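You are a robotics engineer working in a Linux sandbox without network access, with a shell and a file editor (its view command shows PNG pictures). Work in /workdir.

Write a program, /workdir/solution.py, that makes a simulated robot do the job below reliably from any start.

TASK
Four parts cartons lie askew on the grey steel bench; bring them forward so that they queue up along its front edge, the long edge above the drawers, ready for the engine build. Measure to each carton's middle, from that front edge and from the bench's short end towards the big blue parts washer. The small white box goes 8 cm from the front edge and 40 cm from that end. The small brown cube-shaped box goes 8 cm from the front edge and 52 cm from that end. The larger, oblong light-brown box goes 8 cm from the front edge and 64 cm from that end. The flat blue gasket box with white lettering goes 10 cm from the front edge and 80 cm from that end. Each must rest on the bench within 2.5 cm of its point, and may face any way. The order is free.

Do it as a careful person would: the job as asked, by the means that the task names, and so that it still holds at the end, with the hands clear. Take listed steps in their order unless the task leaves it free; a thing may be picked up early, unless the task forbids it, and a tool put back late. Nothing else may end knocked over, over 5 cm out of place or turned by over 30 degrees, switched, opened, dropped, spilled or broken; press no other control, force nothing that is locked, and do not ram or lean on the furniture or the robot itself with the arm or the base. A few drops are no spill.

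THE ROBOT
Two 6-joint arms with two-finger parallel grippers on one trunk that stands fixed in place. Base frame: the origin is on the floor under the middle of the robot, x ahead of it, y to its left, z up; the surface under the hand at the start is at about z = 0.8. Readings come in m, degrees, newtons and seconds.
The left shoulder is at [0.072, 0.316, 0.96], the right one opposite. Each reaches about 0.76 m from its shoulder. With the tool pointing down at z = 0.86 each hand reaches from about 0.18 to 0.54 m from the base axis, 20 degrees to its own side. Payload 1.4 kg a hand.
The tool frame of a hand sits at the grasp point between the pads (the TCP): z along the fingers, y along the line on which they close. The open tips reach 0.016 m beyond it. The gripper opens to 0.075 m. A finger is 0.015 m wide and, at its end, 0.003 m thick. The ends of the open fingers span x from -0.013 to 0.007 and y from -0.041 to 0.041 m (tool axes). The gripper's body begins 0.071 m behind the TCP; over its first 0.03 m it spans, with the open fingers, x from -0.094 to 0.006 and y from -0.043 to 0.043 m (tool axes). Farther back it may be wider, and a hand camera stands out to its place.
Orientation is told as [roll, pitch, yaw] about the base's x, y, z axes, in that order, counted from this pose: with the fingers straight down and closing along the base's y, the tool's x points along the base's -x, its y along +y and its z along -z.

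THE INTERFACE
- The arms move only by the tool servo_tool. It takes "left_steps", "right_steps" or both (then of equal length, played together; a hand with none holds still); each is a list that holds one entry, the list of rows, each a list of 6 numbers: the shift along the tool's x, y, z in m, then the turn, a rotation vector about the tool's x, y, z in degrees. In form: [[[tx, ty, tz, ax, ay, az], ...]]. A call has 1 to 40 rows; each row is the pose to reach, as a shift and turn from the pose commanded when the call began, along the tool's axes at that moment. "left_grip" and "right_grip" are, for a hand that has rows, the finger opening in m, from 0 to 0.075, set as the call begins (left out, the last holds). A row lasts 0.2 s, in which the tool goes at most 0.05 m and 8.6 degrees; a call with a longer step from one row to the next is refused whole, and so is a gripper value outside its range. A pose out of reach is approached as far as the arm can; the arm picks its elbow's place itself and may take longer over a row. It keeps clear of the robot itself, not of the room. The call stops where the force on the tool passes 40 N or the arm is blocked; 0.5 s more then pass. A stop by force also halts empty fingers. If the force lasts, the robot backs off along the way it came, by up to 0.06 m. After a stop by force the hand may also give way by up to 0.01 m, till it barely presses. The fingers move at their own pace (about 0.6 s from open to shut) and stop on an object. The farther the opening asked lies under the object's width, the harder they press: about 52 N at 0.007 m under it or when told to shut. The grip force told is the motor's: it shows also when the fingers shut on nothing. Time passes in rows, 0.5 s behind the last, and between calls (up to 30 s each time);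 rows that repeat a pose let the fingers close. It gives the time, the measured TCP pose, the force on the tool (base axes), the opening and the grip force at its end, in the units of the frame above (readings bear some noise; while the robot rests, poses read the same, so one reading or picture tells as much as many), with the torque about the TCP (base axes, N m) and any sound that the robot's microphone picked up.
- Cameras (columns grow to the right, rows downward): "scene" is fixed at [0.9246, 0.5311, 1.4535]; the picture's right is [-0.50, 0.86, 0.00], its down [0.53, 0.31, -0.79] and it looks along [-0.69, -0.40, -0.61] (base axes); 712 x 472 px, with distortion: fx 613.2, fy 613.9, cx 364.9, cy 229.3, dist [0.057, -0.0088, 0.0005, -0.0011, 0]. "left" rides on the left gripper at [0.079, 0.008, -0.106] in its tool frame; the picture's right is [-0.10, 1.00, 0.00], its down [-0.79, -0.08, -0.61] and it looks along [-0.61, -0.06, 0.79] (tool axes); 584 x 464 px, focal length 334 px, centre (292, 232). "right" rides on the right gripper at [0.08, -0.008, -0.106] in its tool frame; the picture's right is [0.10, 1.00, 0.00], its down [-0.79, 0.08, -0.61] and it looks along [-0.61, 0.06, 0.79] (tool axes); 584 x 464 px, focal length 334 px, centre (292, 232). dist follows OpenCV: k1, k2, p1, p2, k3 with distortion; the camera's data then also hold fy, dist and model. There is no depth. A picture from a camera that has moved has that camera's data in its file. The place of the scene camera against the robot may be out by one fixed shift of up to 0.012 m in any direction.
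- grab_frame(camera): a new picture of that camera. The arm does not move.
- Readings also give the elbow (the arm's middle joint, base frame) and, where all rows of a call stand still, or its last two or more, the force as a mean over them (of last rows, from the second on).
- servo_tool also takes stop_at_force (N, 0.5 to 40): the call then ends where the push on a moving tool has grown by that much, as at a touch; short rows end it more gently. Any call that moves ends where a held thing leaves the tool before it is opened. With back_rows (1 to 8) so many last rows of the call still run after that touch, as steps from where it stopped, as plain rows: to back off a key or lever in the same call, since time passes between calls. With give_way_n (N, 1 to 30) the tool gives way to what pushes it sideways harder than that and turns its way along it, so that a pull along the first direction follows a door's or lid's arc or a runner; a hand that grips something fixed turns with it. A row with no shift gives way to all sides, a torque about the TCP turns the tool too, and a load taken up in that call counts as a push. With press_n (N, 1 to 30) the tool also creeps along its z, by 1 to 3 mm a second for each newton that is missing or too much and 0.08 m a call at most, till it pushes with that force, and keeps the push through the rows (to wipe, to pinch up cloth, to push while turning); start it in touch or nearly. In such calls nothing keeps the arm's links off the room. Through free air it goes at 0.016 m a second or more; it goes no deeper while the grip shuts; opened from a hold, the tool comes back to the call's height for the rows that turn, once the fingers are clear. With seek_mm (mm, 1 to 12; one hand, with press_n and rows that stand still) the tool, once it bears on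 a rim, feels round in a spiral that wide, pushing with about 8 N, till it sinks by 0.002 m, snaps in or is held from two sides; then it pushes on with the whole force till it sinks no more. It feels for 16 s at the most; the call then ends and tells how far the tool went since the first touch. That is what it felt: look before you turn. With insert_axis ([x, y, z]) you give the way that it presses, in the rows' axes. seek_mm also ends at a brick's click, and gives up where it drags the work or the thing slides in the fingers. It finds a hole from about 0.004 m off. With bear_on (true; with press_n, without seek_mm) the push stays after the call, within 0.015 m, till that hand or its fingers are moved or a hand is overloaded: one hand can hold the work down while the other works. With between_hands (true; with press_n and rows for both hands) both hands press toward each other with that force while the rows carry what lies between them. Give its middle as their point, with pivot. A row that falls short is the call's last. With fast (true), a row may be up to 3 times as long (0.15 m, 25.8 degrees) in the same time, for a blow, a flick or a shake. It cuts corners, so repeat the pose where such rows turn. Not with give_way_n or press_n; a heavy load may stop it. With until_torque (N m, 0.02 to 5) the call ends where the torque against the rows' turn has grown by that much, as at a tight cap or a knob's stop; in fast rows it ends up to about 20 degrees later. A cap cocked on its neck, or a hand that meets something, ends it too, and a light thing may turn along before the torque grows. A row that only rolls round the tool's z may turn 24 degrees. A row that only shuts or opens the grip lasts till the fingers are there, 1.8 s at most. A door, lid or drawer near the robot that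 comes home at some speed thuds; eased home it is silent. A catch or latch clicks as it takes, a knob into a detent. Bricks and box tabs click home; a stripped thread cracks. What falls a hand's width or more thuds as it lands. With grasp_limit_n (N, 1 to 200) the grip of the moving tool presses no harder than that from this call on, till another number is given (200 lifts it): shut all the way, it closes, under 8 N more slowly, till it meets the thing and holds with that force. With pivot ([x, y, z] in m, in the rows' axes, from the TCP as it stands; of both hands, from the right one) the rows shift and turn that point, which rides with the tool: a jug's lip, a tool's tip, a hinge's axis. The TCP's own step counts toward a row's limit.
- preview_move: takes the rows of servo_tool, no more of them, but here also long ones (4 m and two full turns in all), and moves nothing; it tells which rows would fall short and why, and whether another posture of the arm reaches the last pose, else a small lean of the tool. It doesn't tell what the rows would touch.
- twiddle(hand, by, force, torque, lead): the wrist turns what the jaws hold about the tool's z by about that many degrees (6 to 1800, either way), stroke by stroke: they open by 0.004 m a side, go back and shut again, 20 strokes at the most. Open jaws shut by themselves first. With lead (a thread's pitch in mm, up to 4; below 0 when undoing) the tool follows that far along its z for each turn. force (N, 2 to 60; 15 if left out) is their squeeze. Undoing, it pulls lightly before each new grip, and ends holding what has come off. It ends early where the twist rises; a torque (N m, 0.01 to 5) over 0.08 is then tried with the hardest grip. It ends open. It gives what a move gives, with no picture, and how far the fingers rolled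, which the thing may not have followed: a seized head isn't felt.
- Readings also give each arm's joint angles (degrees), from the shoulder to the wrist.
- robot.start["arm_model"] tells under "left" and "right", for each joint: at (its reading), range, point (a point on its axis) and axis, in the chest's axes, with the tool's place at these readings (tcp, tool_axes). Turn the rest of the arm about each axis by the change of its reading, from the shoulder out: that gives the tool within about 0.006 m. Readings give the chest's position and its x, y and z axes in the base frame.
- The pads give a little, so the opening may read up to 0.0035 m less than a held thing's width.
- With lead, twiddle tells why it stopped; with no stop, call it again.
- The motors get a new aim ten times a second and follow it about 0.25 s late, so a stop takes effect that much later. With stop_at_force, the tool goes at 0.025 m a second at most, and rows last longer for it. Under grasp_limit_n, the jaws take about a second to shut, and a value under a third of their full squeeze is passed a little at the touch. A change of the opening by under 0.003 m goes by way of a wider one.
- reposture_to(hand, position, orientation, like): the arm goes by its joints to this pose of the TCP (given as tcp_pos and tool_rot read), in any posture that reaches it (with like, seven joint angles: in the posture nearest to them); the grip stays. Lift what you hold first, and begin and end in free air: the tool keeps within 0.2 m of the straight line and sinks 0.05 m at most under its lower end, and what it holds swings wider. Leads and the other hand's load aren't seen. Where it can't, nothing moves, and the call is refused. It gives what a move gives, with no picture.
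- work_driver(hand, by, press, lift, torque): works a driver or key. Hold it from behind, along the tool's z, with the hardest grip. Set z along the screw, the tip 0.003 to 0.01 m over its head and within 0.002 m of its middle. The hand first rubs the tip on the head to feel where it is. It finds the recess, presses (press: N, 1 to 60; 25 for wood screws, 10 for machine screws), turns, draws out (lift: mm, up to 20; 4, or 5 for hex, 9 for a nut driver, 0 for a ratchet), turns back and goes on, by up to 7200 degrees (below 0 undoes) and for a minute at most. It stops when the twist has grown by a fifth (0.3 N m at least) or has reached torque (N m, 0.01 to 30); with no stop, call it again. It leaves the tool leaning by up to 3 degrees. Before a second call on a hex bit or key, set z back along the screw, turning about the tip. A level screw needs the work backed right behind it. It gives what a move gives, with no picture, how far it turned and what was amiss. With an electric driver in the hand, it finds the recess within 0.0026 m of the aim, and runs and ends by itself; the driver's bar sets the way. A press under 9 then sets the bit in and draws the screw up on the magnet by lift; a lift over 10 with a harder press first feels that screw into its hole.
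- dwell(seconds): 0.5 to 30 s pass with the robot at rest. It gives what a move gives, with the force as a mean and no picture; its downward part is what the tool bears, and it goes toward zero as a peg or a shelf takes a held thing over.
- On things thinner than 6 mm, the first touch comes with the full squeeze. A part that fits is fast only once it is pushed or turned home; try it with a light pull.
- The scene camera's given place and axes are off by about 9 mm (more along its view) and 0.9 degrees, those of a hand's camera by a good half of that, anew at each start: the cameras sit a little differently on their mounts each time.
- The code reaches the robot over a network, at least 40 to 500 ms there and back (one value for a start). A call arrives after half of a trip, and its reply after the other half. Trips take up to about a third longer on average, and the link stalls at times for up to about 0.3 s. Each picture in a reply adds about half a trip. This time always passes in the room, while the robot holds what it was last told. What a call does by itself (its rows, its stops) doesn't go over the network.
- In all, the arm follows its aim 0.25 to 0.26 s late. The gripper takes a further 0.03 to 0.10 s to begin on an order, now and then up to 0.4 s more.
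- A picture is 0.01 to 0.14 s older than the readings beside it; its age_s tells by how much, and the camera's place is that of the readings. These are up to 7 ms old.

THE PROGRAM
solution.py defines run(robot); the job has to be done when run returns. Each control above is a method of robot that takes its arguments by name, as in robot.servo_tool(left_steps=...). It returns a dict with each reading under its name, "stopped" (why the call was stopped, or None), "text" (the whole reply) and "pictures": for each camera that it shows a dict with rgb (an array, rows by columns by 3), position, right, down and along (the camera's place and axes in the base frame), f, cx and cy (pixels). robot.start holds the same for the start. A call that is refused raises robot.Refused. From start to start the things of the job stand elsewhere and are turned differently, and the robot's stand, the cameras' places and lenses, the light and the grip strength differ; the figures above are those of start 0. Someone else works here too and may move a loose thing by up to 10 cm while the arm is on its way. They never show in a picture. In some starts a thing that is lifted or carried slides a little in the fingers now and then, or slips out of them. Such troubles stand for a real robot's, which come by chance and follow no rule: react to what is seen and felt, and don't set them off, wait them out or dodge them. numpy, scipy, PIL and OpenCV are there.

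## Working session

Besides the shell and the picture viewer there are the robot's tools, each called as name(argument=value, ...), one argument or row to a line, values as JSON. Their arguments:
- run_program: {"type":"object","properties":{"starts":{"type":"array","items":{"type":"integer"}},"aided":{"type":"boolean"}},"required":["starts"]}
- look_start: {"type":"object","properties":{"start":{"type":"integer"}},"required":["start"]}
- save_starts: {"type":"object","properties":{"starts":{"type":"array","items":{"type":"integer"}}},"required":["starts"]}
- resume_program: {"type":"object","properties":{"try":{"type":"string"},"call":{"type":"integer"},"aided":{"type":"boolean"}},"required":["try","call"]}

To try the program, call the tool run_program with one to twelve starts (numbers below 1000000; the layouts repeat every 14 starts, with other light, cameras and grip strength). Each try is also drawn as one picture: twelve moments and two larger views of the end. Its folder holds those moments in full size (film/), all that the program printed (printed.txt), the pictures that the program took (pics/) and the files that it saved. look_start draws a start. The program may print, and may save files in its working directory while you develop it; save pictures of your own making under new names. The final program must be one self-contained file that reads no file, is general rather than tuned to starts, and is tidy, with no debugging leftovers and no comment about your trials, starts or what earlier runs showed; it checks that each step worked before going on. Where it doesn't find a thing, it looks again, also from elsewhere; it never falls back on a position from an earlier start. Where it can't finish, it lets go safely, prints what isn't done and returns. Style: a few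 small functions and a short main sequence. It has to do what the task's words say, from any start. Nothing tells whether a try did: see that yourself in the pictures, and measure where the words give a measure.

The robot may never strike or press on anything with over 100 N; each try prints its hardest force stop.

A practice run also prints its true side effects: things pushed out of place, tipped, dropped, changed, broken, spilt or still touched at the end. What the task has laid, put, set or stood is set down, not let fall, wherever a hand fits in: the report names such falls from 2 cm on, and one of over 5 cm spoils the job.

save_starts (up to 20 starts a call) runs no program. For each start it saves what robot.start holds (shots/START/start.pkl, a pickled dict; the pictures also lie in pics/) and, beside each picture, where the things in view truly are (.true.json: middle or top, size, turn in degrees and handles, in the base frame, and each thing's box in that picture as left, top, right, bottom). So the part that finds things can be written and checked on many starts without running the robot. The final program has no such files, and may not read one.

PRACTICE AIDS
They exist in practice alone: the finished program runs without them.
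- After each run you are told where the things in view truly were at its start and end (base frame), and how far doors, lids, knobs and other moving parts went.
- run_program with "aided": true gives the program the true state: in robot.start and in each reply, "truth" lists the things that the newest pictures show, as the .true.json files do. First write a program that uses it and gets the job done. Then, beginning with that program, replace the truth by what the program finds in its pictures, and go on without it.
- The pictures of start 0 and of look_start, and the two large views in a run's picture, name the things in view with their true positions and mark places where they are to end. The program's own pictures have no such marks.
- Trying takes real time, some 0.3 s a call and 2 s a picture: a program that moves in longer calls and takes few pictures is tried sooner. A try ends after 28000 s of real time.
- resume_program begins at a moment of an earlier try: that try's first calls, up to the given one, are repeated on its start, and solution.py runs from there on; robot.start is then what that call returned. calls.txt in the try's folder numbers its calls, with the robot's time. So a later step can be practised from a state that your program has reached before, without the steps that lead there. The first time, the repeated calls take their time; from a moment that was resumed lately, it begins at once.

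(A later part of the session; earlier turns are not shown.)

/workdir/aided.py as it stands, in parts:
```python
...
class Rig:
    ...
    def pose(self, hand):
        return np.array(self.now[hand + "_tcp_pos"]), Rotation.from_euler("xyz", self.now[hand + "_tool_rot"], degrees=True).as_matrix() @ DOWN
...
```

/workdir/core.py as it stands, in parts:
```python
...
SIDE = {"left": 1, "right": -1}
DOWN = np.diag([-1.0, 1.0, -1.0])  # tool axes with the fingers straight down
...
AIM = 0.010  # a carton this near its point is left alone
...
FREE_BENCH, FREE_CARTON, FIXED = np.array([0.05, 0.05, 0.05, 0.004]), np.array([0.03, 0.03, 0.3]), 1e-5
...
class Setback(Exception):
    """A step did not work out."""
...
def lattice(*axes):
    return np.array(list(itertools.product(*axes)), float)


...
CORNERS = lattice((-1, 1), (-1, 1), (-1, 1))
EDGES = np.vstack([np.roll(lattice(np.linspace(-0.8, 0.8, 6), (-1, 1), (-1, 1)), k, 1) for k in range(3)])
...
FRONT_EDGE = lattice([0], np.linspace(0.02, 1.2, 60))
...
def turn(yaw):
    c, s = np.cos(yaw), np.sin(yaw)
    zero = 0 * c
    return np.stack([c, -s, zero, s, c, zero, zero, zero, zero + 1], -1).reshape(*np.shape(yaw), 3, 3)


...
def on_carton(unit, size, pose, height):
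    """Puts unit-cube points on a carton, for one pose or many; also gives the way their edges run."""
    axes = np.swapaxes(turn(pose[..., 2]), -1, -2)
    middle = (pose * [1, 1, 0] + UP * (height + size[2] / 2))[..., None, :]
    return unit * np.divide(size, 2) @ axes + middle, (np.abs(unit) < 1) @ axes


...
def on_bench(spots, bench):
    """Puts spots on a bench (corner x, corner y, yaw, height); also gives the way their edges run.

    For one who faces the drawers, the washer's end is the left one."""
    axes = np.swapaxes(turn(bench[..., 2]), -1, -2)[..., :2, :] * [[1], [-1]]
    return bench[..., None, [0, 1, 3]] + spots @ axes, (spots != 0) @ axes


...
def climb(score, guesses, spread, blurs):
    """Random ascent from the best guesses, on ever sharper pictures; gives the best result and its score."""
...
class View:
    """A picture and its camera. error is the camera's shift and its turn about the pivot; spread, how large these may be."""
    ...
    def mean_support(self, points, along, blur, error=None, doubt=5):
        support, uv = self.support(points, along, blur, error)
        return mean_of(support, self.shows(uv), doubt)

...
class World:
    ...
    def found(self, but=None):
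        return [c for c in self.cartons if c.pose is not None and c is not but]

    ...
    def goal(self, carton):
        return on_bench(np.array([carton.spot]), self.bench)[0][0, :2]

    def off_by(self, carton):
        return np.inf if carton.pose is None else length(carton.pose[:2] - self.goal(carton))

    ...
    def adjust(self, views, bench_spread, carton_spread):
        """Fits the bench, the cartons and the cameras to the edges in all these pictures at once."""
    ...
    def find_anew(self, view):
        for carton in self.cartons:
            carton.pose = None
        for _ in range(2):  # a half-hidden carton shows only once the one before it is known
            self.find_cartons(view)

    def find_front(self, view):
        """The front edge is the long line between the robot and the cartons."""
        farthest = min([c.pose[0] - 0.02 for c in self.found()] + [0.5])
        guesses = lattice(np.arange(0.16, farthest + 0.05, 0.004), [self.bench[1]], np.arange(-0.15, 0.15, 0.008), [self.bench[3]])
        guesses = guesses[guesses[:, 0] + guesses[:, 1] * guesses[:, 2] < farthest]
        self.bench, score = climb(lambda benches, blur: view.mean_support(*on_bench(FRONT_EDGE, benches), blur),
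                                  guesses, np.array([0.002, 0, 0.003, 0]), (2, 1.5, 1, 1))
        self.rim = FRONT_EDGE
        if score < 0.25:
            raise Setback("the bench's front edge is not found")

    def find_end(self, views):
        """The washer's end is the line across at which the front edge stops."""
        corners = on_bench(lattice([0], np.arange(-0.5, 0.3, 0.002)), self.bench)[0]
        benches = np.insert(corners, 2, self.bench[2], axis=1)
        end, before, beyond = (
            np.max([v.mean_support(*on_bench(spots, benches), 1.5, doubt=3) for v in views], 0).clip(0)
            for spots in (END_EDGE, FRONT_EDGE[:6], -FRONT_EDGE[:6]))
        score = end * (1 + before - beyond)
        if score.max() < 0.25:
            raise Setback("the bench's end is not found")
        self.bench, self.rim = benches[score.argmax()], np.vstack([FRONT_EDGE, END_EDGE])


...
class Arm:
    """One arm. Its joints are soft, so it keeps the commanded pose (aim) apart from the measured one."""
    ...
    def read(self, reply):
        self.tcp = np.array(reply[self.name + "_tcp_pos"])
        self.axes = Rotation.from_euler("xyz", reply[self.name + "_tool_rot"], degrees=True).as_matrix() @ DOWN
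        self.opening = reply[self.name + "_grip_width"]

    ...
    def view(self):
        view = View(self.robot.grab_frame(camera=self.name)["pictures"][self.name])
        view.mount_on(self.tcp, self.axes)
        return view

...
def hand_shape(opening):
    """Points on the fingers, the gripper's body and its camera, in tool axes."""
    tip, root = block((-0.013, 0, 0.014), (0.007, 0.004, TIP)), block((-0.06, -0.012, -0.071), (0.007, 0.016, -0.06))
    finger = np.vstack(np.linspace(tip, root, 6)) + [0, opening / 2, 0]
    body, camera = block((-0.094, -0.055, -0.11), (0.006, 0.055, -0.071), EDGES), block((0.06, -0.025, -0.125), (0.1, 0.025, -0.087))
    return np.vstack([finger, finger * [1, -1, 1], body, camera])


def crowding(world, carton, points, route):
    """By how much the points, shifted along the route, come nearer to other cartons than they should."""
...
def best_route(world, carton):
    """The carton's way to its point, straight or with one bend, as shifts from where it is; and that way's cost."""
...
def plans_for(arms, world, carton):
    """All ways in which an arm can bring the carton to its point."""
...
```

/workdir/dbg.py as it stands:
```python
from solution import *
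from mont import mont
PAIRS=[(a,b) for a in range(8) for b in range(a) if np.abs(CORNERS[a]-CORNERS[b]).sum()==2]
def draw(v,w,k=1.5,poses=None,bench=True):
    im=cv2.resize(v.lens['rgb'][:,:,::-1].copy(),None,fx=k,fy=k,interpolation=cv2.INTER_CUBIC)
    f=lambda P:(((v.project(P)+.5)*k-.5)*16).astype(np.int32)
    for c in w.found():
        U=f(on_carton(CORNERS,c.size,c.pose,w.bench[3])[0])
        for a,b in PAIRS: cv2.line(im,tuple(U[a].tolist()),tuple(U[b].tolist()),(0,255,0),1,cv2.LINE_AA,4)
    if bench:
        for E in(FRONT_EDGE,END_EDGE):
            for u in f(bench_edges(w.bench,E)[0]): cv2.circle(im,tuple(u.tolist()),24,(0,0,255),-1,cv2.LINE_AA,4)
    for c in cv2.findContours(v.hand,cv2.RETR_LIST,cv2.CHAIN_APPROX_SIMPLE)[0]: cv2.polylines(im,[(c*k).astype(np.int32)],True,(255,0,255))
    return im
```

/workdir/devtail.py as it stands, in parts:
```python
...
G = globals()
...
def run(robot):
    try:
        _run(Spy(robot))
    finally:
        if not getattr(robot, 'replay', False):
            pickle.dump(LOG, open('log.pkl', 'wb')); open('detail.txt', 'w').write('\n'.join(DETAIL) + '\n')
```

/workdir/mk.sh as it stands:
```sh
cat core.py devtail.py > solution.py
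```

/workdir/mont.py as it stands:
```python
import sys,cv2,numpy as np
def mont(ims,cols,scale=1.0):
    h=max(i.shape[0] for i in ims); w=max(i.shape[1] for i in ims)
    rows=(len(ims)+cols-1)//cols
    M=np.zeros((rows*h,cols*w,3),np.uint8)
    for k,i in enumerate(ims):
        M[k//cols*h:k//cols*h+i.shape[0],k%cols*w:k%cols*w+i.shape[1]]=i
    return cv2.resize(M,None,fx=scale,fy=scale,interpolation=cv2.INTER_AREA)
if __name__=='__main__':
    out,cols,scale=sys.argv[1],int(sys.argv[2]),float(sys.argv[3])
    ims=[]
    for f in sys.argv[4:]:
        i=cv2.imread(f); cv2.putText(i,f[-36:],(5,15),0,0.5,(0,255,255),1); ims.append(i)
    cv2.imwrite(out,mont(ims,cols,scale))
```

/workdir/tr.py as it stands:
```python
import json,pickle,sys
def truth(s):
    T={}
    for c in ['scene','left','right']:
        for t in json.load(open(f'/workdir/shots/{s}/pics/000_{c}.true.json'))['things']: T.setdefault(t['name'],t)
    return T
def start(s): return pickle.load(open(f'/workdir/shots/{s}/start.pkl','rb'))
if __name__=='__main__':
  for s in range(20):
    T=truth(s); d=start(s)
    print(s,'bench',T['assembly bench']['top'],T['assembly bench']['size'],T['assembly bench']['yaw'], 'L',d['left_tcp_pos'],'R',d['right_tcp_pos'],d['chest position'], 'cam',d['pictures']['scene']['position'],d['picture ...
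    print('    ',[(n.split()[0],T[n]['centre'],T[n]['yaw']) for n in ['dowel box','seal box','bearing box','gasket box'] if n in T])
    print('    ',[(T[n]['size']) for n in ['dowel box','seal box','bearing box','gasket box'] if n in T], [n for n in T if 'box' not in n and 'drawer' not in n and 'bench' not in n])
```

```bash
cd /workdir; export OMP_NUM_THREADS=1 OPENBLAS_NUM_THREADS=1; cat > t3.py <<'E'
from core import *
import tr,time,sys
from multiprocessing import Pool
N={"blue gasket box": "gasket box", "light-brown box": "bearing box", "brown cube": "seal box", "white box": "dowel box"}
class R: pass
def job(a):
    s,seed=a
    r=R(); r.start=tr.start(s); arms=[Arm(r,n) for n in SIDE]; T=tr.truth(s); w=World()
    b=T['assembly bench']['top']; w.bench=np.array([b[0]-.36,b[1]+.66,0,.8])
    for c in w.cartons: t=T[N[c.name]]; c.pose=np.r_[t['centre'][:2],np.radians(t['yaw'])]
    g=np.random.default_rng(seed*100+s); note=''
    if seed:
        c=w.cartons[g.integers(4)]; p=c.pose.copy()
        while 1:
            an=g.uniform(0,7); c.pose=p+[.1*np.cos(an),.1*np.sin(an),g.normal()*.2]
            if crowding(w,c,on_carton(np.vstack([CORNERS,EDGES]),c.size,c.pose,.81)[0],[np.zeros(2)])<.02 and c.pose[0]>w.bench[0]+.06: break
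        note=f'{c.name[:7]}@{c.pose[:2].round(2)}'
    out=[]; t0=time.time()
    for k in range(4):
        ps=[p for c in w.found() if w.off_by(c)>AIM for p in plans_for(arms,w,c)]
        if not ps: out.append('NONE'); break
        p=min(ps,key=lambda p:p.cost); e=Rotation.from_matrix(p.axes@DOWN).as_euler('yzx',degrees=True).round()
        cr=crowding(w,p.carton,hand_shape(p.opening)@p.axes.T+p.hold+p.carton.pose*[1,1,0],p.route)
        out.append(f"{p.carton.name[:7]} {p.arm.name[0]} l{-e[0]:.0f} y{e[1]:.0f} c{p.cost:.1f} r{len(p.route)}:{best_route(w,p.carton)[1]:.1f} h{cr*100:.1f}")
        p.carton.pose[:2]=w.goal(p.carton)
    return s,note,out,round(time.time()-t0,1)
if __name__=='__main__':
  with Pool(2) as P:
    for r in P.imap(job,[(s,seed) for seed in map(int,sys.argv[1:]) for s in range(14)]): print(r[0],r[1],' | '.join(r[2]),r[3])
E
python t3.py 0 1 2
```

```text
0  white b l l-0 y40 c0.3 r1:0.2 h0.0 | brown c l l-0 y40 c0.3 r1:0.2 h0.0 | blue ga r l-0 y0 c0.4 r1:0.2 h0.0 | light-b l l10 y0 c0.8 r2:0.5 h0.0 4.7
1  brown c l l10 y-2 c0.5 r1:0.2 h0.0 | white b l l5 y1 c0.3 r1:0.2 h0.0 | light-b r l20 y15 c0.9 r1:0.2 h0.0 | blue ga r l-0 y0 c0.4 r1:0.2 h0.0 3.7
2  blue ga r l-0 y0 c0.4 r1:0.2 h0.0 | white b l l15 y-39 c0.5 r1:0.2 h0.0 | brown c l l10 y43 c0.6 r1:0.2 h0.0 | light-b l l15 y0 c0.9 r2:0.4 h0.0 3.9
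3  blue ga r l-0 y0 c0.4 r1:0.2 h0.0 | brown c l l10 y8 c0.8 r1:0.2 h0.3 | light-b l l15 y-15 c0.9 r1:0.3 h0.0 | white b l l15 y19 c0.9 r1:0.2 h0.0 4.1
4  blue ga r l-0 y0 c0.3 r1:0.2 h0.0 | white b l l5 y43 c0.4 r1:0.2 h0.0 | brown c l l15 y-7 c0.6 r1:0.2 h0.0 | light-b r l25 y15 c1.2 r2:0.5 h0.0 4.3
5  blue ga r l-0 y0 c0.3 r1:0.2 h0.0 | white b l l15 y-44 c0.6 r1:0.2 h0.0 | light-b l l-0 y45 c1.2 r1:0.8 h0.0 | brown c l l5 y-16 c0.5 r1:0.2 h0.0 3.6
6  brown c l l20 y-46 c0.8 r1:0.2 h0.0 | white b l l15 y-17 c0.9 r1:0.2 h0.0 | light-b r l25 y0 c0.9 r1:0.2 h0.0 | blue ga r l-0 y0 c0.4 r1:0.2 h0.0 4.5
7  blue ga r l-0 y0 c0.4 r1:0.2 h0.0 | white b l l10 y44 c0.5 r1:0.2 h0.0 | light-b l l-0 y0 c0.6 r1:0.4 h0.0 | brown c l l-0 y37 c0.3 r1:0.2 h0.0 4.0
8  blue ga r l-0 y0 c0.4 r1:0.2 h0.0 | light-b l l15 y0 c0.7 r1:0.2 h0.0 | brown c l l5 y-21 c0.4 r1:0.2 h0.0 | white b l l10 y-8 c0.4 r1:0.2 h0.0 4.3
9  blue ga r l-0 y0 c0.3 r1:0.2 h0.0 | brown c l l20 y-25 c0.8 r1:0.2 h0.0 | light-b l l25 y-15 c1.0 r1:0.2 h0.0 | white b l l20 y6 c1.0 r1:0.2 h0.0 3.0
10  blue ga r l-0 y0 c0.4 r1:0.2 h0.0 | brown c l l5 y43 c0.5 r1:0.2 h0.0 | white b l l15 y-28 c0.5 r1:0.2 h0.0 | light-b l l20 y0 c1.0 r2:0.4 h0.0 3.3
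11  white b l l5 y-17 c0.4 r1:0.2 h0.0 | blue ga r l-0 y0 c0.4 r1:0.2 h0.0 | brown c l l15 y-17 c0.6 r1:0.2 h0.0 | light-b l l20 y0 c0.9 r1:0.3 h0.0 3.2
12  blue ga r l-0 y0 c0.4 r1:0.2 h0.0 | brown c l l15 y-13 c0.6 r1:0.2 h0.0 | white b l l20 y-49 c0.7 r1:0.2 h0.0 | light-b l l25 y0 c1.2 r2:0.5 h0.0 3.5
13  brown c l l5 y-65 c0.6 r1:0.2 h0.0 | white b l l-0 y-70 c0.4 r1:0.2 h0.0 | light-b l l30 y-15 c1.0 r1:0.2 h0.0 | blue ga r l-0 y0 c0.4 r1:0.2 h0.0 3.3
0 white b@[0.41 0.3 ] blue ga r l-0 y0 c0.4 r1:0.2 h0.0 | brown c l l-0 y-50 c0.8 r2:0.6 h0.0 | white b l l-0 y49 c0.4 r1:0.2 h0.0 | light-b l l10 y0 c0.8 r2:0.5 h0.0 4.1
1 light-b@[0.44 0.  ] brown c l l10 y-2 c0.5 r1:0.2 h0.0 | white b l l5 y1 c0.3 r1:0.2 h0.0 | blue ga r l-0 y0 c0.6 r1:0.5 h0.0 | light-b l l15 y0 c1.6 r2:1.1 h0.0 4.0
2 light-b@[0.45 0.01] white b l l15 y-39 c0.5 r1:0.2 h0.0 | brown c l l10 y43 c0.6 r1:0.2 h0.0 | light-b l l-0 y75 c0.7 r1:0.2 h0.0 | blue ga r l-0 y0 c1.2 r1:1.0 h0.0 4.4
3 brown c@[0.63 0.31] blue ga r l-0 y0 c0.4 r1:0.2 h0.0 | brown c l l30 y20 c0.8 r1:0.2 h0.0 | light-b l l15 y-15 c0.9 r1:0.3 h0.0 | white b l l15 y19 c0.9 r1:0.2 h0.0 3.1
4 brown c@[0.57 0.18] blue ga r l-0 y0 c0.3 r1:0.2 h0.0 | white b l l5 y43 c0.4 r1:0.2 h0.0 | brown c l l20 y-7 c0.7 r1:0.2 h0.0 | light-b r l25 y15 c1.2 r2:0.5 h0.0 3.8
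5 light-b@[0.36 0.02] blue ga r l-0 y0 c0.3 r1:0.2 h0.0 | light-b l l-0 y0 c0.5 r1:0.2 h0.0 | brown c l l5 y-16 c0.5 r1:0.2 h0.0 | white b l l-0 y-44 c0.3 r1:0.2 h0.0 3.9
6 brown c@[0.64 0.2 ] white b l l15 y-17 c0.9 r1:0.2 h0.0 | light-b r l25 y0 c0.9 r1:0.2 h0.0 | blue ga r l-0 y0 c0.4 r1:0.2 h0.0 | brown c l l40 y-40 c1.1 r1:0.2 h0.0 4.3
7 blue ga@[ 0.41 -0.26] blue ga r l-0 y0 c0.4 r1:0.2 h0.0 | white b l l10 y44 c0.5 r1:0.2 h0.0 | light-b l l-0 y0 c0.6 r1:0.4 h0.0 | brown c l l-0 y37 c0.3 r1:0.2 h0.0 4.1
8 blue ga@[ 0.39 -0.36] blue ga r l-0 y0 c0.4 r1:0.2 h0.0 | light-b l l15 y0 c0.7 r1:0.2 h0.0 | brown c l l5 y-21 c0.4 r1:0.2 h0.0 | white b l l10 y-8 c0.4 r1:0.2 h0.0 4.4
9 brown c@[0.68 0.19] blue ga r l-0 y0 c0.3 r1:0.2 h0.0 | light-b l l25 y-15 c1.0 r1:0.2 h0.0 | white b l l20 y6 c1.0 r1:0.2 h0.0 | brown c l l40 y-25 c1.6 r1:0.2 h0.0 3.1
10 brown c@[0.41 0.16] brown c l l-0 y-33 c0.4 r1:0.2 h0.0 | blue ga r l-0 y0 c0.4 r1:0.2 h0.0 | white b l l15 y-28 c0.5 r1:0.2 h0.0 | light-b l l20 y0 c1.0 r2:0.4 h0.0 3.8
11 light-b@[0.52 0.01] white b l l5 y-17 c0.4 r1:0.2 h0.0 | brown c l l15 y-17 c0.6 r1:0.2 h0.0 | light-b l l25 y-15 c0.9 r1:0.2 h0.0 | blue ga r l-0 y0 c0.5 r1:0.3 h0.0 3.8
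12 blue ga@[ 0.57 -0.43] brown c l l15 y-13 c0.6 r1:0.2 h0.0 | white b l l20 y-49 c0.7 r1:0.2 h0.0 | blue ga r l20 y0 c0.7 r1:0.2 h0.0 | light-b l l25 y0 c1.2 r2:0.5 h0.0 3.4
13 light-b@[0.59 0.08] blue ga r l-0 y0 c0.4 r1:0.2 h0.0 | brown c l l5 y-65 c0.6 r1:0.2 h0.0 | white b l l-0 y-70 c0.4 r1:0.2 h0.0 | light-b l l30 y-15 c1.2 r2:0.4 h0.0 3.4
0 blue ga@[ 0.38 -0.28] white b l l-0 y40 c0.3 r1:0.2 h0.0 | brown c l l-0 y40 c0.3 r1:0.2 h0.0 | blue ga r l-0 y0 c0.4 r1:0.2 h0.0 | light-b l l10 y0 c0.8 r2:0.5 h0.0 4.0
1 light-b@[ 0.44 -0.11] light-b r l-0 y0 c0.5 r1:0.2 h0.0 | blue ga r l-0 y0 c0.3 r1:0.2 h0.0 | brown c l l10 y-2 c0.5 r1:0.2 h0.0 | white b l l5 y1 c0.3 r1:0.2 h0.0 3.4
2 blue ga@[ 0.42 -0.48] blue ga r l-0 y0 c0.4 r1:0.2 h0.0 | white b l l15 y-39 c0.5 r1:0.2 h0.0 | brown c l l10 y43 c0.6 r1:0.2 h0.0 | light-b l l15 y0 c0.8 r1:0.3 h0.0 4.1
3 light-b@[0.47 0.22] light-b l l-0 y0 c0.4 r1:0.2 h0.0 | brown c l l10 y8 c0.8 r1:0.2 h0.3 | white b l l15 y19 c0.9 r1:0.2 h0.0 | blue ga r l-0 y0 c1.2 r1:1.0 h0.0 4.2
4 brown c@[0.5  0.21] blue ga r l-0 y0 c0.3 r1:0.2 h0.0 | brown c l l10 y-6 c0.5 r1:0.2 h0.0 | white b l l5 y43 c0.4 r1:0.2 h0.0 | light-b r l25 y15 c1.2 r2:0.5 h0.0 3.8
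5 brown c@[0.54 0.24] blue ga r l-0 y0 c0.3 r1:0.2 h0.0 | light-b l l-0 y45 c0.6 r1:0.2 h0.0 | brown c l l15 y-9 c1.0 r2:0.6 h0.0 | white b l l-0 y-44 c0.3 r1:0.2 h0.0 3.6
6 brown c@[0.46 0.22] brown c l l-0 y-30 c0.4 r1:0.2 h0.0 | white b l l15 y-17 c0.9 r1:0.2 h0.0 | light-b r l25 y0 c0.9 r1:0.2 h0.0 | blue ga r l-0 y0 c0.4 r1:0.2 h0.0 3.6
7 blue ga@[ 0.33 -0.08] blue ga r l-0 y0 c0.4 r1:0.2 h0.0 | white b l l10 y44 c0.5 r1:0.2 h0.0 | light-b l l-0 y0 c0.6 r1:0.4 h0.0 | brown c l l-0 y37 c0.3 r1:0.2 h0.0 3.2
8 white b@[0.45 0.3 ] blue ga r l-0 y0 c0.4 r1:0.2 h0.0 | light-b l l15 y0 c0.7 r1:0.2 h0.0 | white b l l25 y-15 c0.9 r1:0.4 h0.0 | brown c l l5 y-21 c0.4 r1:0.2 h0.0 4.2
9 brown c@[0.53 0.15] blue ga r l-0 y0 c0.3 r1:0.2 h0.0 | white b l l20 y6 c1.0 r1:0.2 h0.0 | light-b l l25 y-15 c2.0 r1:1.2 h0.0 | brown c l l15 y-42 c0.7 r1:0.2 h0.0 3.1
10 light-b@[ 0.54 -0.  ] blue ga r l-0 y0 c0.4 r1:0.2 h0.0 | brown c l l5 y43 c0.5 r1:0.2 h0.0 | white b l l15 y-28 c0.5 r1:0.2 h0.0 | light-b l l30 y-15 c1.9 r2:1.2 h0.0 4.6
11 blue ga@[ 0.41 -0.46] white b l l5 y-17 c0.4 r1:0.2 h0.0 | blue ga r l-0 y0 c0.4 r1:0.2 h0.0 | brown c l l15 y-17 c0.6 r1:0.2 h0.0 | light-b l l20 y0 c0.8 r1:0.2 h0.0 5.4
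12 blue ga@[ 0.43 -0.31] blue ga r l-0 y0 c0.5 r1:0.3 h0.0 | brown c l l15 y-13 c0.6 r1:0.2 h0.0 | white b l l20 y-49 c0.7 r1:0.2 h0.0 | light-b l l25 y0 c1.0 r1:0.3 h0.0 5.3
13 blue ga@[ 0.47 -0.42] brown c l l5 y-65 c0.6 r1:0.2 h0.0 | white b l l-0 y-70 c0.4 r1:0.2 h0.0 | light-b l l30 y-15 c1.0 r1:0.2 h0.0 | blue ga r l-0 y0 c0.4 r1:0.2 h0.0 4.1
```

```bash
cd /workdir; export OMP_NUM_THREADS=1 OPENBLAS_NUM_THREADS=1; cat > t4.py <<'E'
from core import *
import tr,time,sys
from multiprocessing import Pool
N={"blue gasket box": "gasket box", "light-brown box": "bearing box", "brown cube": "seal box", "white box": "dowel box"}
def job(s):
    T=tr.truth(s); w=World(); v=View(tr.start(s)['pictures']['scene']); t0=time.time()
    b=T['assembly bench']['top']
    w.find_anew(v)
    try: w.find_front(v)
    except Setback as e: return s,str(e)
    sc=v.mean_support(*on_bench(FRONT_EDGE,w.bench),1)
    w.adjust([v],FREE_BENCH*[1,.01,1,1],FREE_CARTON)
    d=[]
    for c in w.found():
        t=T[N[c.name]]; u=turn(w.bench[2])[:2,0]
        d.append(round(1000*((c.pose[:2]-w.bench[:2])@u-(t['centre'][0]-b[0]+.36))))
    return s,round(float(sc),2),len(w.found()),round(w.bench[0]-b[0]+.36,3),round(w.bench[2],3),d,round(time.time()-t0,1)
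if __name__=='__main__':
  with Pool(2) as P:
    R=P.map(job,range(80))
  for r in R:
    if len(r)==2 or r[1]<.6 or r[2]<4 or max(map(abs,r[5]))>5: print(r)
  D=np.concatenate([r[5] for r in R if len(r)>2]); print(D.mean(),D.std(),np.mean([r[6] for r in R if len(r)>2]))
E
python t4.py | sed 's/np.float64//g'
```

```text
(1, 0.58, 4, (-0.124), (-0.004), [134, 133, 132, 132], 4.4)
(3, 0.6, 4, (-0.146), (-0.004), [136, 136, 136, 135], 4.6)
(4, 0.59, 4, (-0.015), (0.0), [0, 1, 0, 1], 5.5)
(7, 0.62, 4, (-0.094), (0.0), [84, 84, 84, 84], 3.9)
(14, 0.63, 4, (-0.102), (0.013), [83, 85, 85, 85], 3.5)
(15, 0.4, 4, (-0.138), (-0.001), [139, 140, 140, 140], 4.3)
(17, 0.57, 4, (-0.131), (0.018), [133, 134, 134, 135], 5.4)
(18, 0.54, 4, (0.011), (-0.002), [-4, -2, -2, -1], 5.1)
(21, 0.59, 4, (-0.085), (0.005), [81, 81, 81, 82], 4.2)
(22, 0.53, 4, (0.003), (-0.004), [-2, -1, -1, 0], 3.5)
(25, 0.59, 4, (0.002), (-0.018), [-1, -2, -2, -2], 4.6)
(28, 0.63, 4, (-0.083), (0.012), [79, 80, 80, 81], 3.6)
(29, 0.58, 4, (-0.0), (-0.005), [-1, 0, 0, 0], 4.1)
(31, 0.67, 4, (-0.141), (-0.009), [132, 131, 130, 130], 4.8)
(32, 0.59, 4, (0.009), (-0.006), [-1, 1, 2, 3], 4.2)
(33, 0.62, 4, (-0.081), (0.006), [83, 83, 82, 83], 4.3)
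(35, 0.67, 4, (-0.092), (-0.003), [83, 83, 82, 82], 3.7)
(37, 0.49, 4, (0.006), (-0.008), [-2, 0, 0, 0], 3.5)
(40, 0.76, 3, (0.016), (0.012), [-2, -2, -1], 4.8)
(42, 0.59, 4, (-0.082), (-0.005), [83, 83, 83, 84], 4.0)
(45, 0.59, 4, (-0.105), (0.007), [128, 128, 128, 129], 3.9)
(46, 0.61, 4, (-0.137), (0.012), [134, 135, 135, 136], 3.9)
(48, 0.59, 4, (-0.013), (0.015), [-1, 0, 0, 0], 4.0)
(51, 0.57, 4, (-0.016), (0.004), [0, 1, 1, 1], 4.5)
(56, 0.65, 4, (-0.088), (-0.001), [82, 83, 83, 83], 3.5)
(57, 0.48, 4, (-0.137), (-0.007), [139, 140, 139, 140], 3.8)
(61, 0.65, 4, (-0.071), (0.006), [82, 81, 81, 82], 3.9)
(64, 0.62, 4, (-0.121), (-0.009), [134, 134, 133, 133], 4.5)
(66, 0.64, 4, (-0.136), (0.003), [132, 132, 131, 132], 3.6)
(77, 0.65, 4, (-0.07), (-0.006), [80, 81, 81, 82], 3.1)
26.727272727272727 48.932980612482055 4.14375
```

```bash
cd /workdir; export OMP_NUM_THREADS=1 OPENBLAS_NUM_THREADS=1; sed -i 's/from solution import/from core import/; s/bench_edges(w.bench,E)/on_bench(E,w.bench)/; s/v\.hand/v.hidden/' dbg.py; cat > t5.py <<'E'
from dbg import *
import tr,sys
ims=[]
for s in map(int,sys.argv[1:]):
    w=World(); v=View(tr.start(s)['pictures']['scene']); w.find_anew(v); w.find_front(v); ims.append(draw(v,w,1))
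    T=tr.truth(s); b=T['assembly bench']['top']
    g=lattice(np.arange(.1,.45,.002),[.6],np.arange(-.03,.03,.003),[.8]); sc=v.mean_support(*on_bench(FRONT_EDGE,g),1).reshape(-1,20).max(1); xs=np.arange(.1,.45,.002)
    print(s,b[0]-.36,[(round(float(xs[i]),3),round(float(sc[i]),2)) for i in range(3,len(xs)-3) if sc[i]>.15 and sc[i]==sc[i-3:i+4].max()])
cv2.imwrite('v/m.png',mont(ims,2))
E
python t5.py 1 7 15 40
```

```text
1 0.30000000000000004 [(0.108, 0.52), (0.164, 0.58), (0.3, 0.53)]
7 0.25 [(0.15, 0.63), (0.238, 0.5)]
15 0.30000000000000004 [(0.146, 0.44), (0.162, 0.39), (0.186, 0.31), (0.304, 0.34), (0.318, 0.27)]
40 0.35 [(0.134, 0.16), (0.186, 0.33), (0.368, 0.75)]
```

View /workdir/v/m.png

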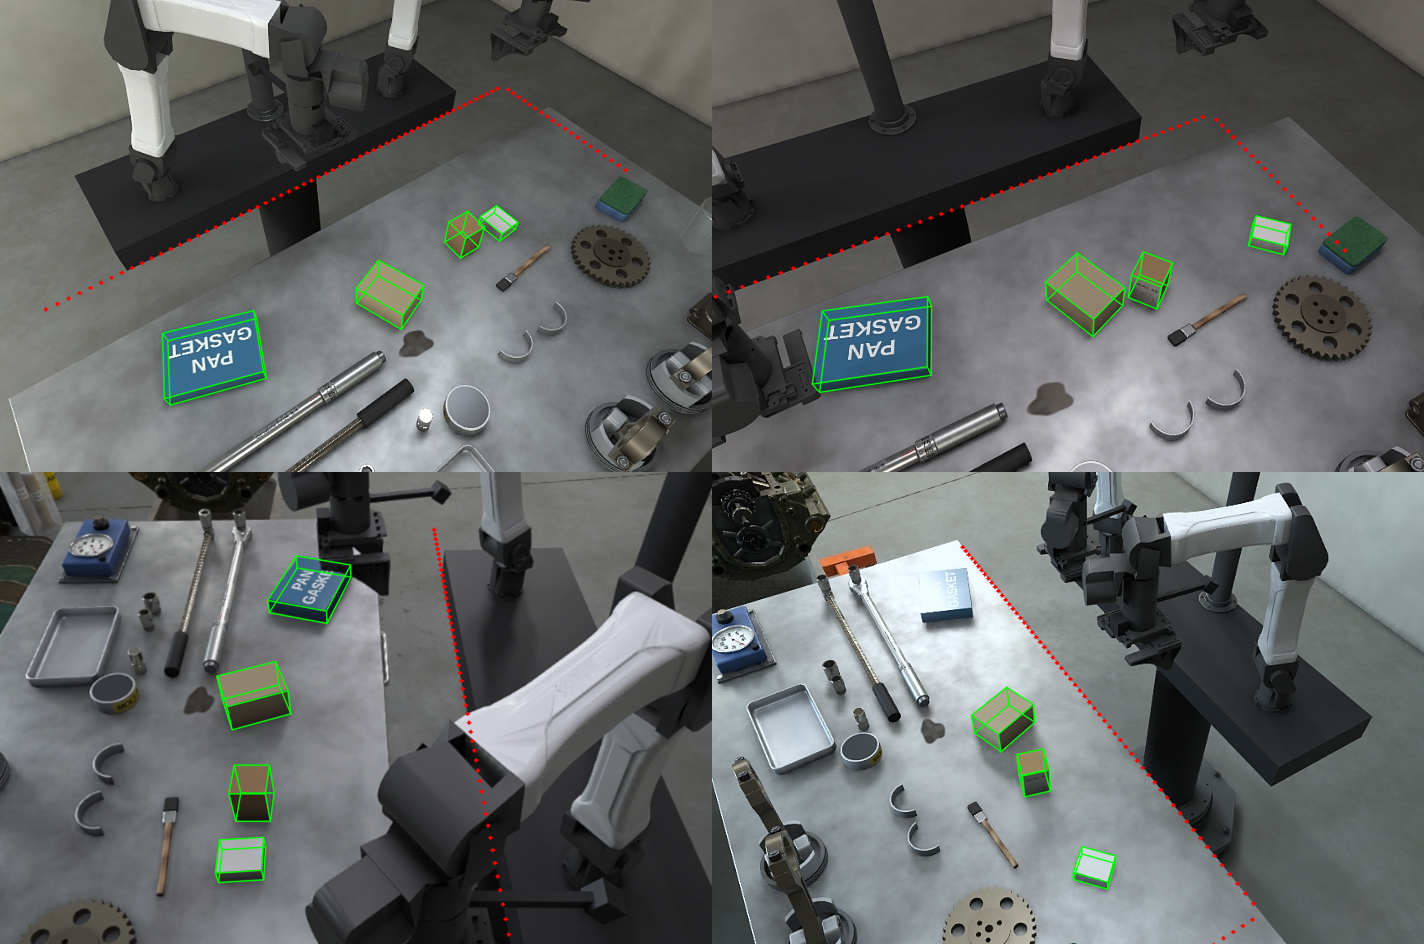

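```bash
cd /workdir; export OMP_NUM_THREADS=1 OPENBLAS_NUM_THREADS=1; python - <<'E'
s=open('core.py').read()
a=s.index('    def find_front(self, view):'); b=s.index('        self.bench, score = climb(lambda benches')
s=s[:a]+'''    def find_front(self, view):
        """The front edge is the long line between the robot's own base plate and the cartons."""
        farthest = min([c.pose[0] - 0.02 for c in self.found()] + [0.5])
        guesses = lattice(np.arange(0.21, max(farthest, 0.26), 0.004), [self.bench[1]], np.arange(-0.12, 0.12, 0.008), [self.bench[3]])
        guesses[:, 0] -= guesses[:, 1] * guesses[:, 2]
'''+s[b:]
open('core.py','w').write(s)
E
python t4.py | sed 's/np.float64//g'; sh mk.sh
```

```text
(1, 0.54, 4, (0.01), (-0.002), [-1, -2, -2, -2], 4.2)
(3, 0.58, 4, (-0.011), (-0.001), [-1, 0, 0, 0], 4.2)
(4, 0.59, 4, (-0.015), (0.0), [0, 1, 0, 1], 4.7)
(7, 0.52, 4, (-0.009), (0.002), [-2, -2, -2, -1], 3.7)
(14, 0.56, 4, (-0.018), (0.012), [0, 2, 2, 2], 3.5)
(15, 0.34, 4, (-0.0), (0.002), [-1, 1, 1, 2], 4.8)
(17, 0.56, 4, (-0.131), (0.018), [133, 134, 134, 135], 4.6)
(18, 0.54, 4, (0.01), (-0.002), [-4, -2, -2, -1], 3.5)
(21, 0.54, 4, (-0.001), (0.004), [-2, -2, -2, -2], 3.7)
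(22, 0.53, 4, (0.003), (-0.004), [-2, -1, -1, 0], 3.4)
(25, 0.59, 4, (0.002), (-0.018), [-1, -2, -2, -2], 5.0)
(29, 0.58, 4, (-0.0), (-0.005), [-1, 0, 0, 0], 4.7)
(31, 0.52, 4, (-0.008), (-0.011), [0, -1, -2, -3], 3.6)
(32, 0.59, 4, (0.008), (-0.006), [-1, 1, 2, 3], 3.9)
(33, 0.53, 4, (0.002), (0.008), [-2, -2, -2, -1], 4.2)
(35, 0.55, 4, (-0.007), (-0.006), [0, -1, -2, -3], 3.7)
(37, 0.49, 4, (0.006), (-0.008), [-2, 0, 0, 0], 3.5)
(40, 0.76, 3, (0.016), (0.012), [-2, -2, -1], 5.9)
(42, 0.53, 4, (0.003), (-0.006), [-1, -2, -2, -2], 4.8)
(45, 0.58, 4, (-0.105), (0.007), [128, 128, 128, 129], 3.9)
(46, 0.54, 4, (-0.0), (0.01), [-1, 0, 0, 0], 4.3)
(48, 0.59, 4, (-0.013), (0.015), [-1, 0, 0, 0], 3.9)
(51, 0.57, 4, (-0.016), (0.004), [0, 1, 1, 1], 5.1)
(56, 0.59, 4, (-0.003), (-0.003), [-1, -1, -1, -1], 3.8)
(57, 0.38, 4, (0.002), (-0.006), [-1, 0, 0, 0], 4.9)
(61, 0.59, 4, (0.013), (0.007), [-3, -3, -3, -3], 4.9)
(77, 0.58, 4, (0.012), (-0.006), [-1, -1, -1, 0], 4.5)
2.633228840125392 20.659660979041956 4.32125
```

run_program(
  starts=[0],
  aided=true,
)

```text
start 0: the program ran to its end; ended at 274 s after 105 calls; force stops 0; side effects: none; picture: runs/009_start0/film.png
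truly, at the start (base frame, m): dowel box middle [0.459, 0.385, 0.812], turned 130.0 degrees; assembly bench top [0.61, 0.09, 0.8], turned -90.0 degrees; seal box middle [0.49, 0.274, 0.834], turned 130.0 degrees; bearing box middle [0.484, 0.097, 0.827], turned -70.0 degrees; gasket box middle [0.39, -0.182, 0.815], turned -110.0 degrees; torque setting grip middle [0.557, -0.099, 0.815], turned to 200.0 degrees (shut 0.0, open 300.0); fastener drawer middle [0.441, -0.195, 0.682], slid to 0.0 (shut 0.0, open 0.36); sponge middle [0.57, 0.61, 0.816]; gasket drawer middle [0.441, 0.375, 0.682], slid to 0.0 (shut 0.0, open 0.36)
truly, at the end (base frame, m): dowel box middle [0.331, 0.357, 0.812], turned 130.0 degrees; assembly bench top [0.61, 0.09, 0.8], turned -90.0 degrees; seal box middle [0.331, 0.236, 0.834], turned 131.0 degrees; bearing box middle [0.328, 0.117, 0.827], turned -53.0 degrees; gasket box middle [0.349, -0.036, 0.815], turned -110.0 degrees; socket middle [0.55, -0.49, 0.845], turned 89.0 degrees
truly, parts that move: torque setting grip turns from 0 (shut) to 300 (open) degrees: 200 at the start, 200 to 200 on the way, 200 at the end; fastener drawer slides from 0 (shut) to 360 (open) mm: 0 at the start, 0 to 0 on the way, 0 at the end; gasket drawer slides from 0 (shut) to 360 (open) mm: 0 at the start, 0 to 0 on the way, 0 at the end; number 2 connecting rod turns from -28 (shut) to 28 (open) degrees: 28 at the start, 28 to 28 on the way, 28 at the end; tester reset button slides from 0 (shut) to 4 (open) mm: -0 at the start, -0 to -0 on the way, -0 at the end; number 1 connecting rod turns from -28 (shut) to 28 (open) degrees: 28 at the start, 28 to 28 on the way, 28 at the end
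light-brown box: it is no longer where it was seen
Done: blue gasket box, 0.3 cm from its point
Done: light-brown box, 0.4 cm from its point
Done: brown cube, 0.3 cm from its point
Done: white box, 0.1 cm from its point
```

```bash
cd /workdir; cat runs/009_start0/detail.txt
```

```text
cat: runs/009_start0/detail.txt: No such file or directory
```

View /workdir/runs/009_start0/film.png

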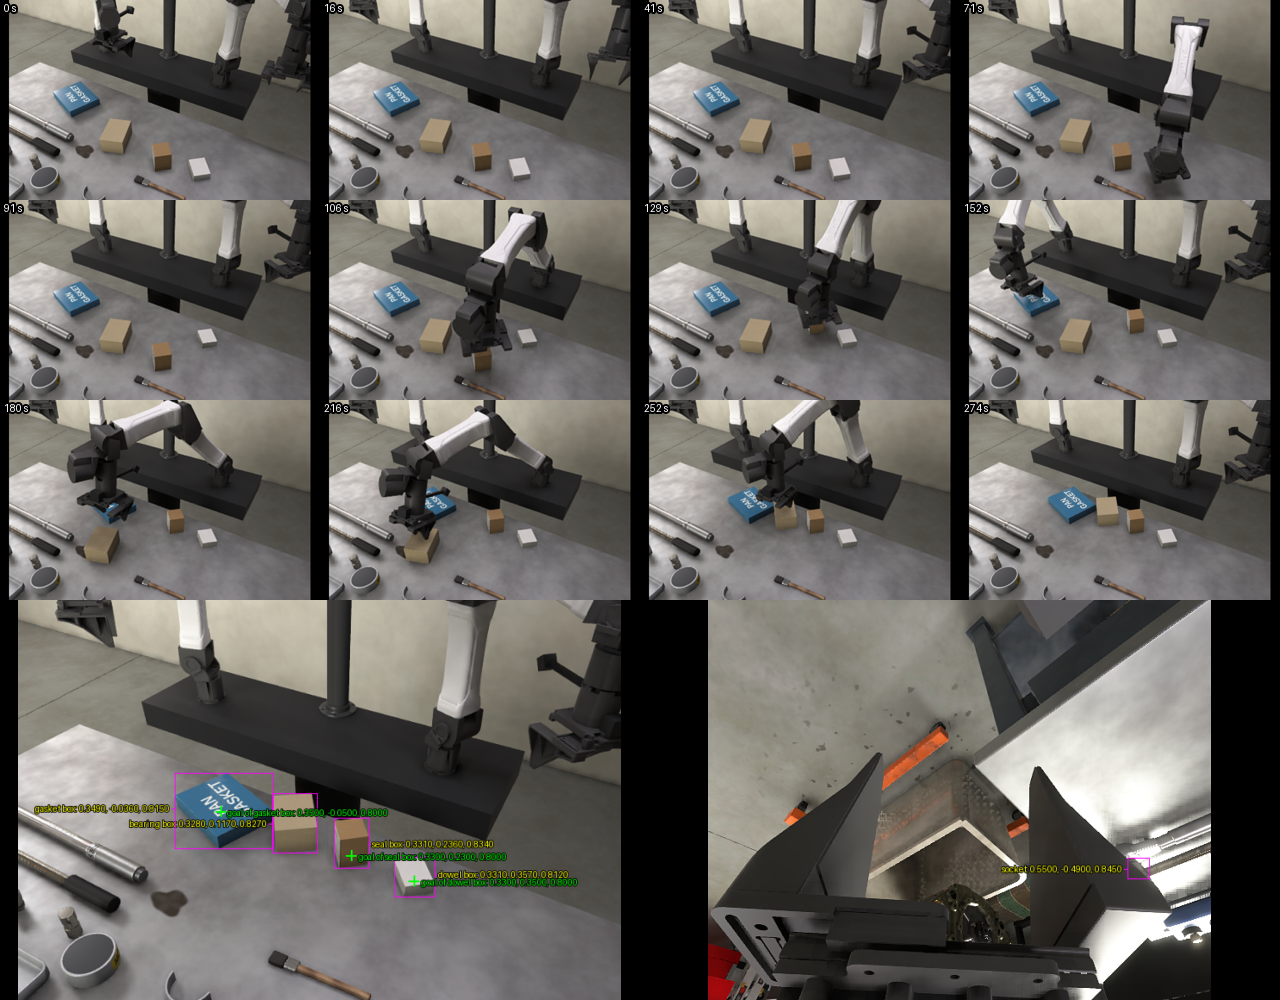

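```bash
cd /workdir; ls runs runs/009_start0; cat runs/009_start0/printed.txt | tail
```

```text
runs:
002_start1
003_start0
004_start9
005_start15
005_start5
005_start6
009_start0

runs/009_start0:
calls.txt
film
film.png
pics
printed.txt
solution.py
light-brown box: it is no longer where it was seen
Done: blue gasket box, 0.3 cm from its point
Done: light-brown box, 0.4 cm from its point
Done: brown cube, 0.3 cm from its point
Done: white box, 0.1 cm from its point
```

```bash
cd /workdir; export OMP_NUM_THREADS=1 OPENBLAS_NUM_THREADS=1; python - <<'E'
s=open('core.py').read()
a=s.index('    def find_front(self, view):'); b=s.index('    def find_end(')
s=s[:a]+'''    def find_front(self, view):
        """Of the long lines between the robot and the cartons, the front edge is the one nearest to the cartons."""
        def score(benches, blur):
            return view.mean_support(*on_bench(FRONT_EDGE, benches), blur)

        farthest = min([c.pose[0] - 0.02 for c in self.found()] + [0.45])
        guesses = lattice(np.arange(0.16, max(farthest, 0.26), 0.003), [self.bench[1]], np.arange(-0.12, 0.12, 0.008), [self.bench[3]])
        ahead = guesses[:, 0].copy()
        guesses[:, 0] -= guesses[:, 1] * guesses[:, 2]
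        scores = score(guesses, 1)
        if scores.max() < 0.2:
            raise Setback("the bench's front edge is not found")
        nearest = ahead[scores > 0.55 * scores.max()].max()
        self.bench, _ = climb(score, guesses[ahead > nearest - 0.015], np.array([0.002, 0, 0.003, 0]), (1.5, 1.5, 1, 1))
        self.rim = FRONT_EDGE

'''+s[b:]
open('core.py','w').write(s)
s=open('devtail.py').read()
s=s.replace("if not getattr(robot, 'replay', False):","if not G.get('REPLAY'):")
open('devtail.py','w').write(s)
E
sed -i 's/r\[1\]<.6/r[1]<.45/' t4.py; python t4.py | sed 's/np.float64//g'; sh mk.sh
```

```text
(15, 0.34, 4, (-0.0), (0.002), [-1, 1, 1, 2], 6.0)
(17, 0.43, 4, (0.002), (0.02), [-2, 1, 1, 1], 6.0)
(37, 0.34, 4, (0.071), (-0.096), [10, -19, -32, -43], 4.1)
(40, 0.76, 3, (0.016), (0.012), [-2, -2, -1], 5.6)
(45, 0.44, 4, (0.026), (0.007), [-3, -3, -3, -3], 4.9)
(57, 0.38, 4, (0.002), (-0.006), [-1, 0, 0, 0], 4.6)
-0.9341692789968652 3.4675466085283424 4.8862499999999995
```

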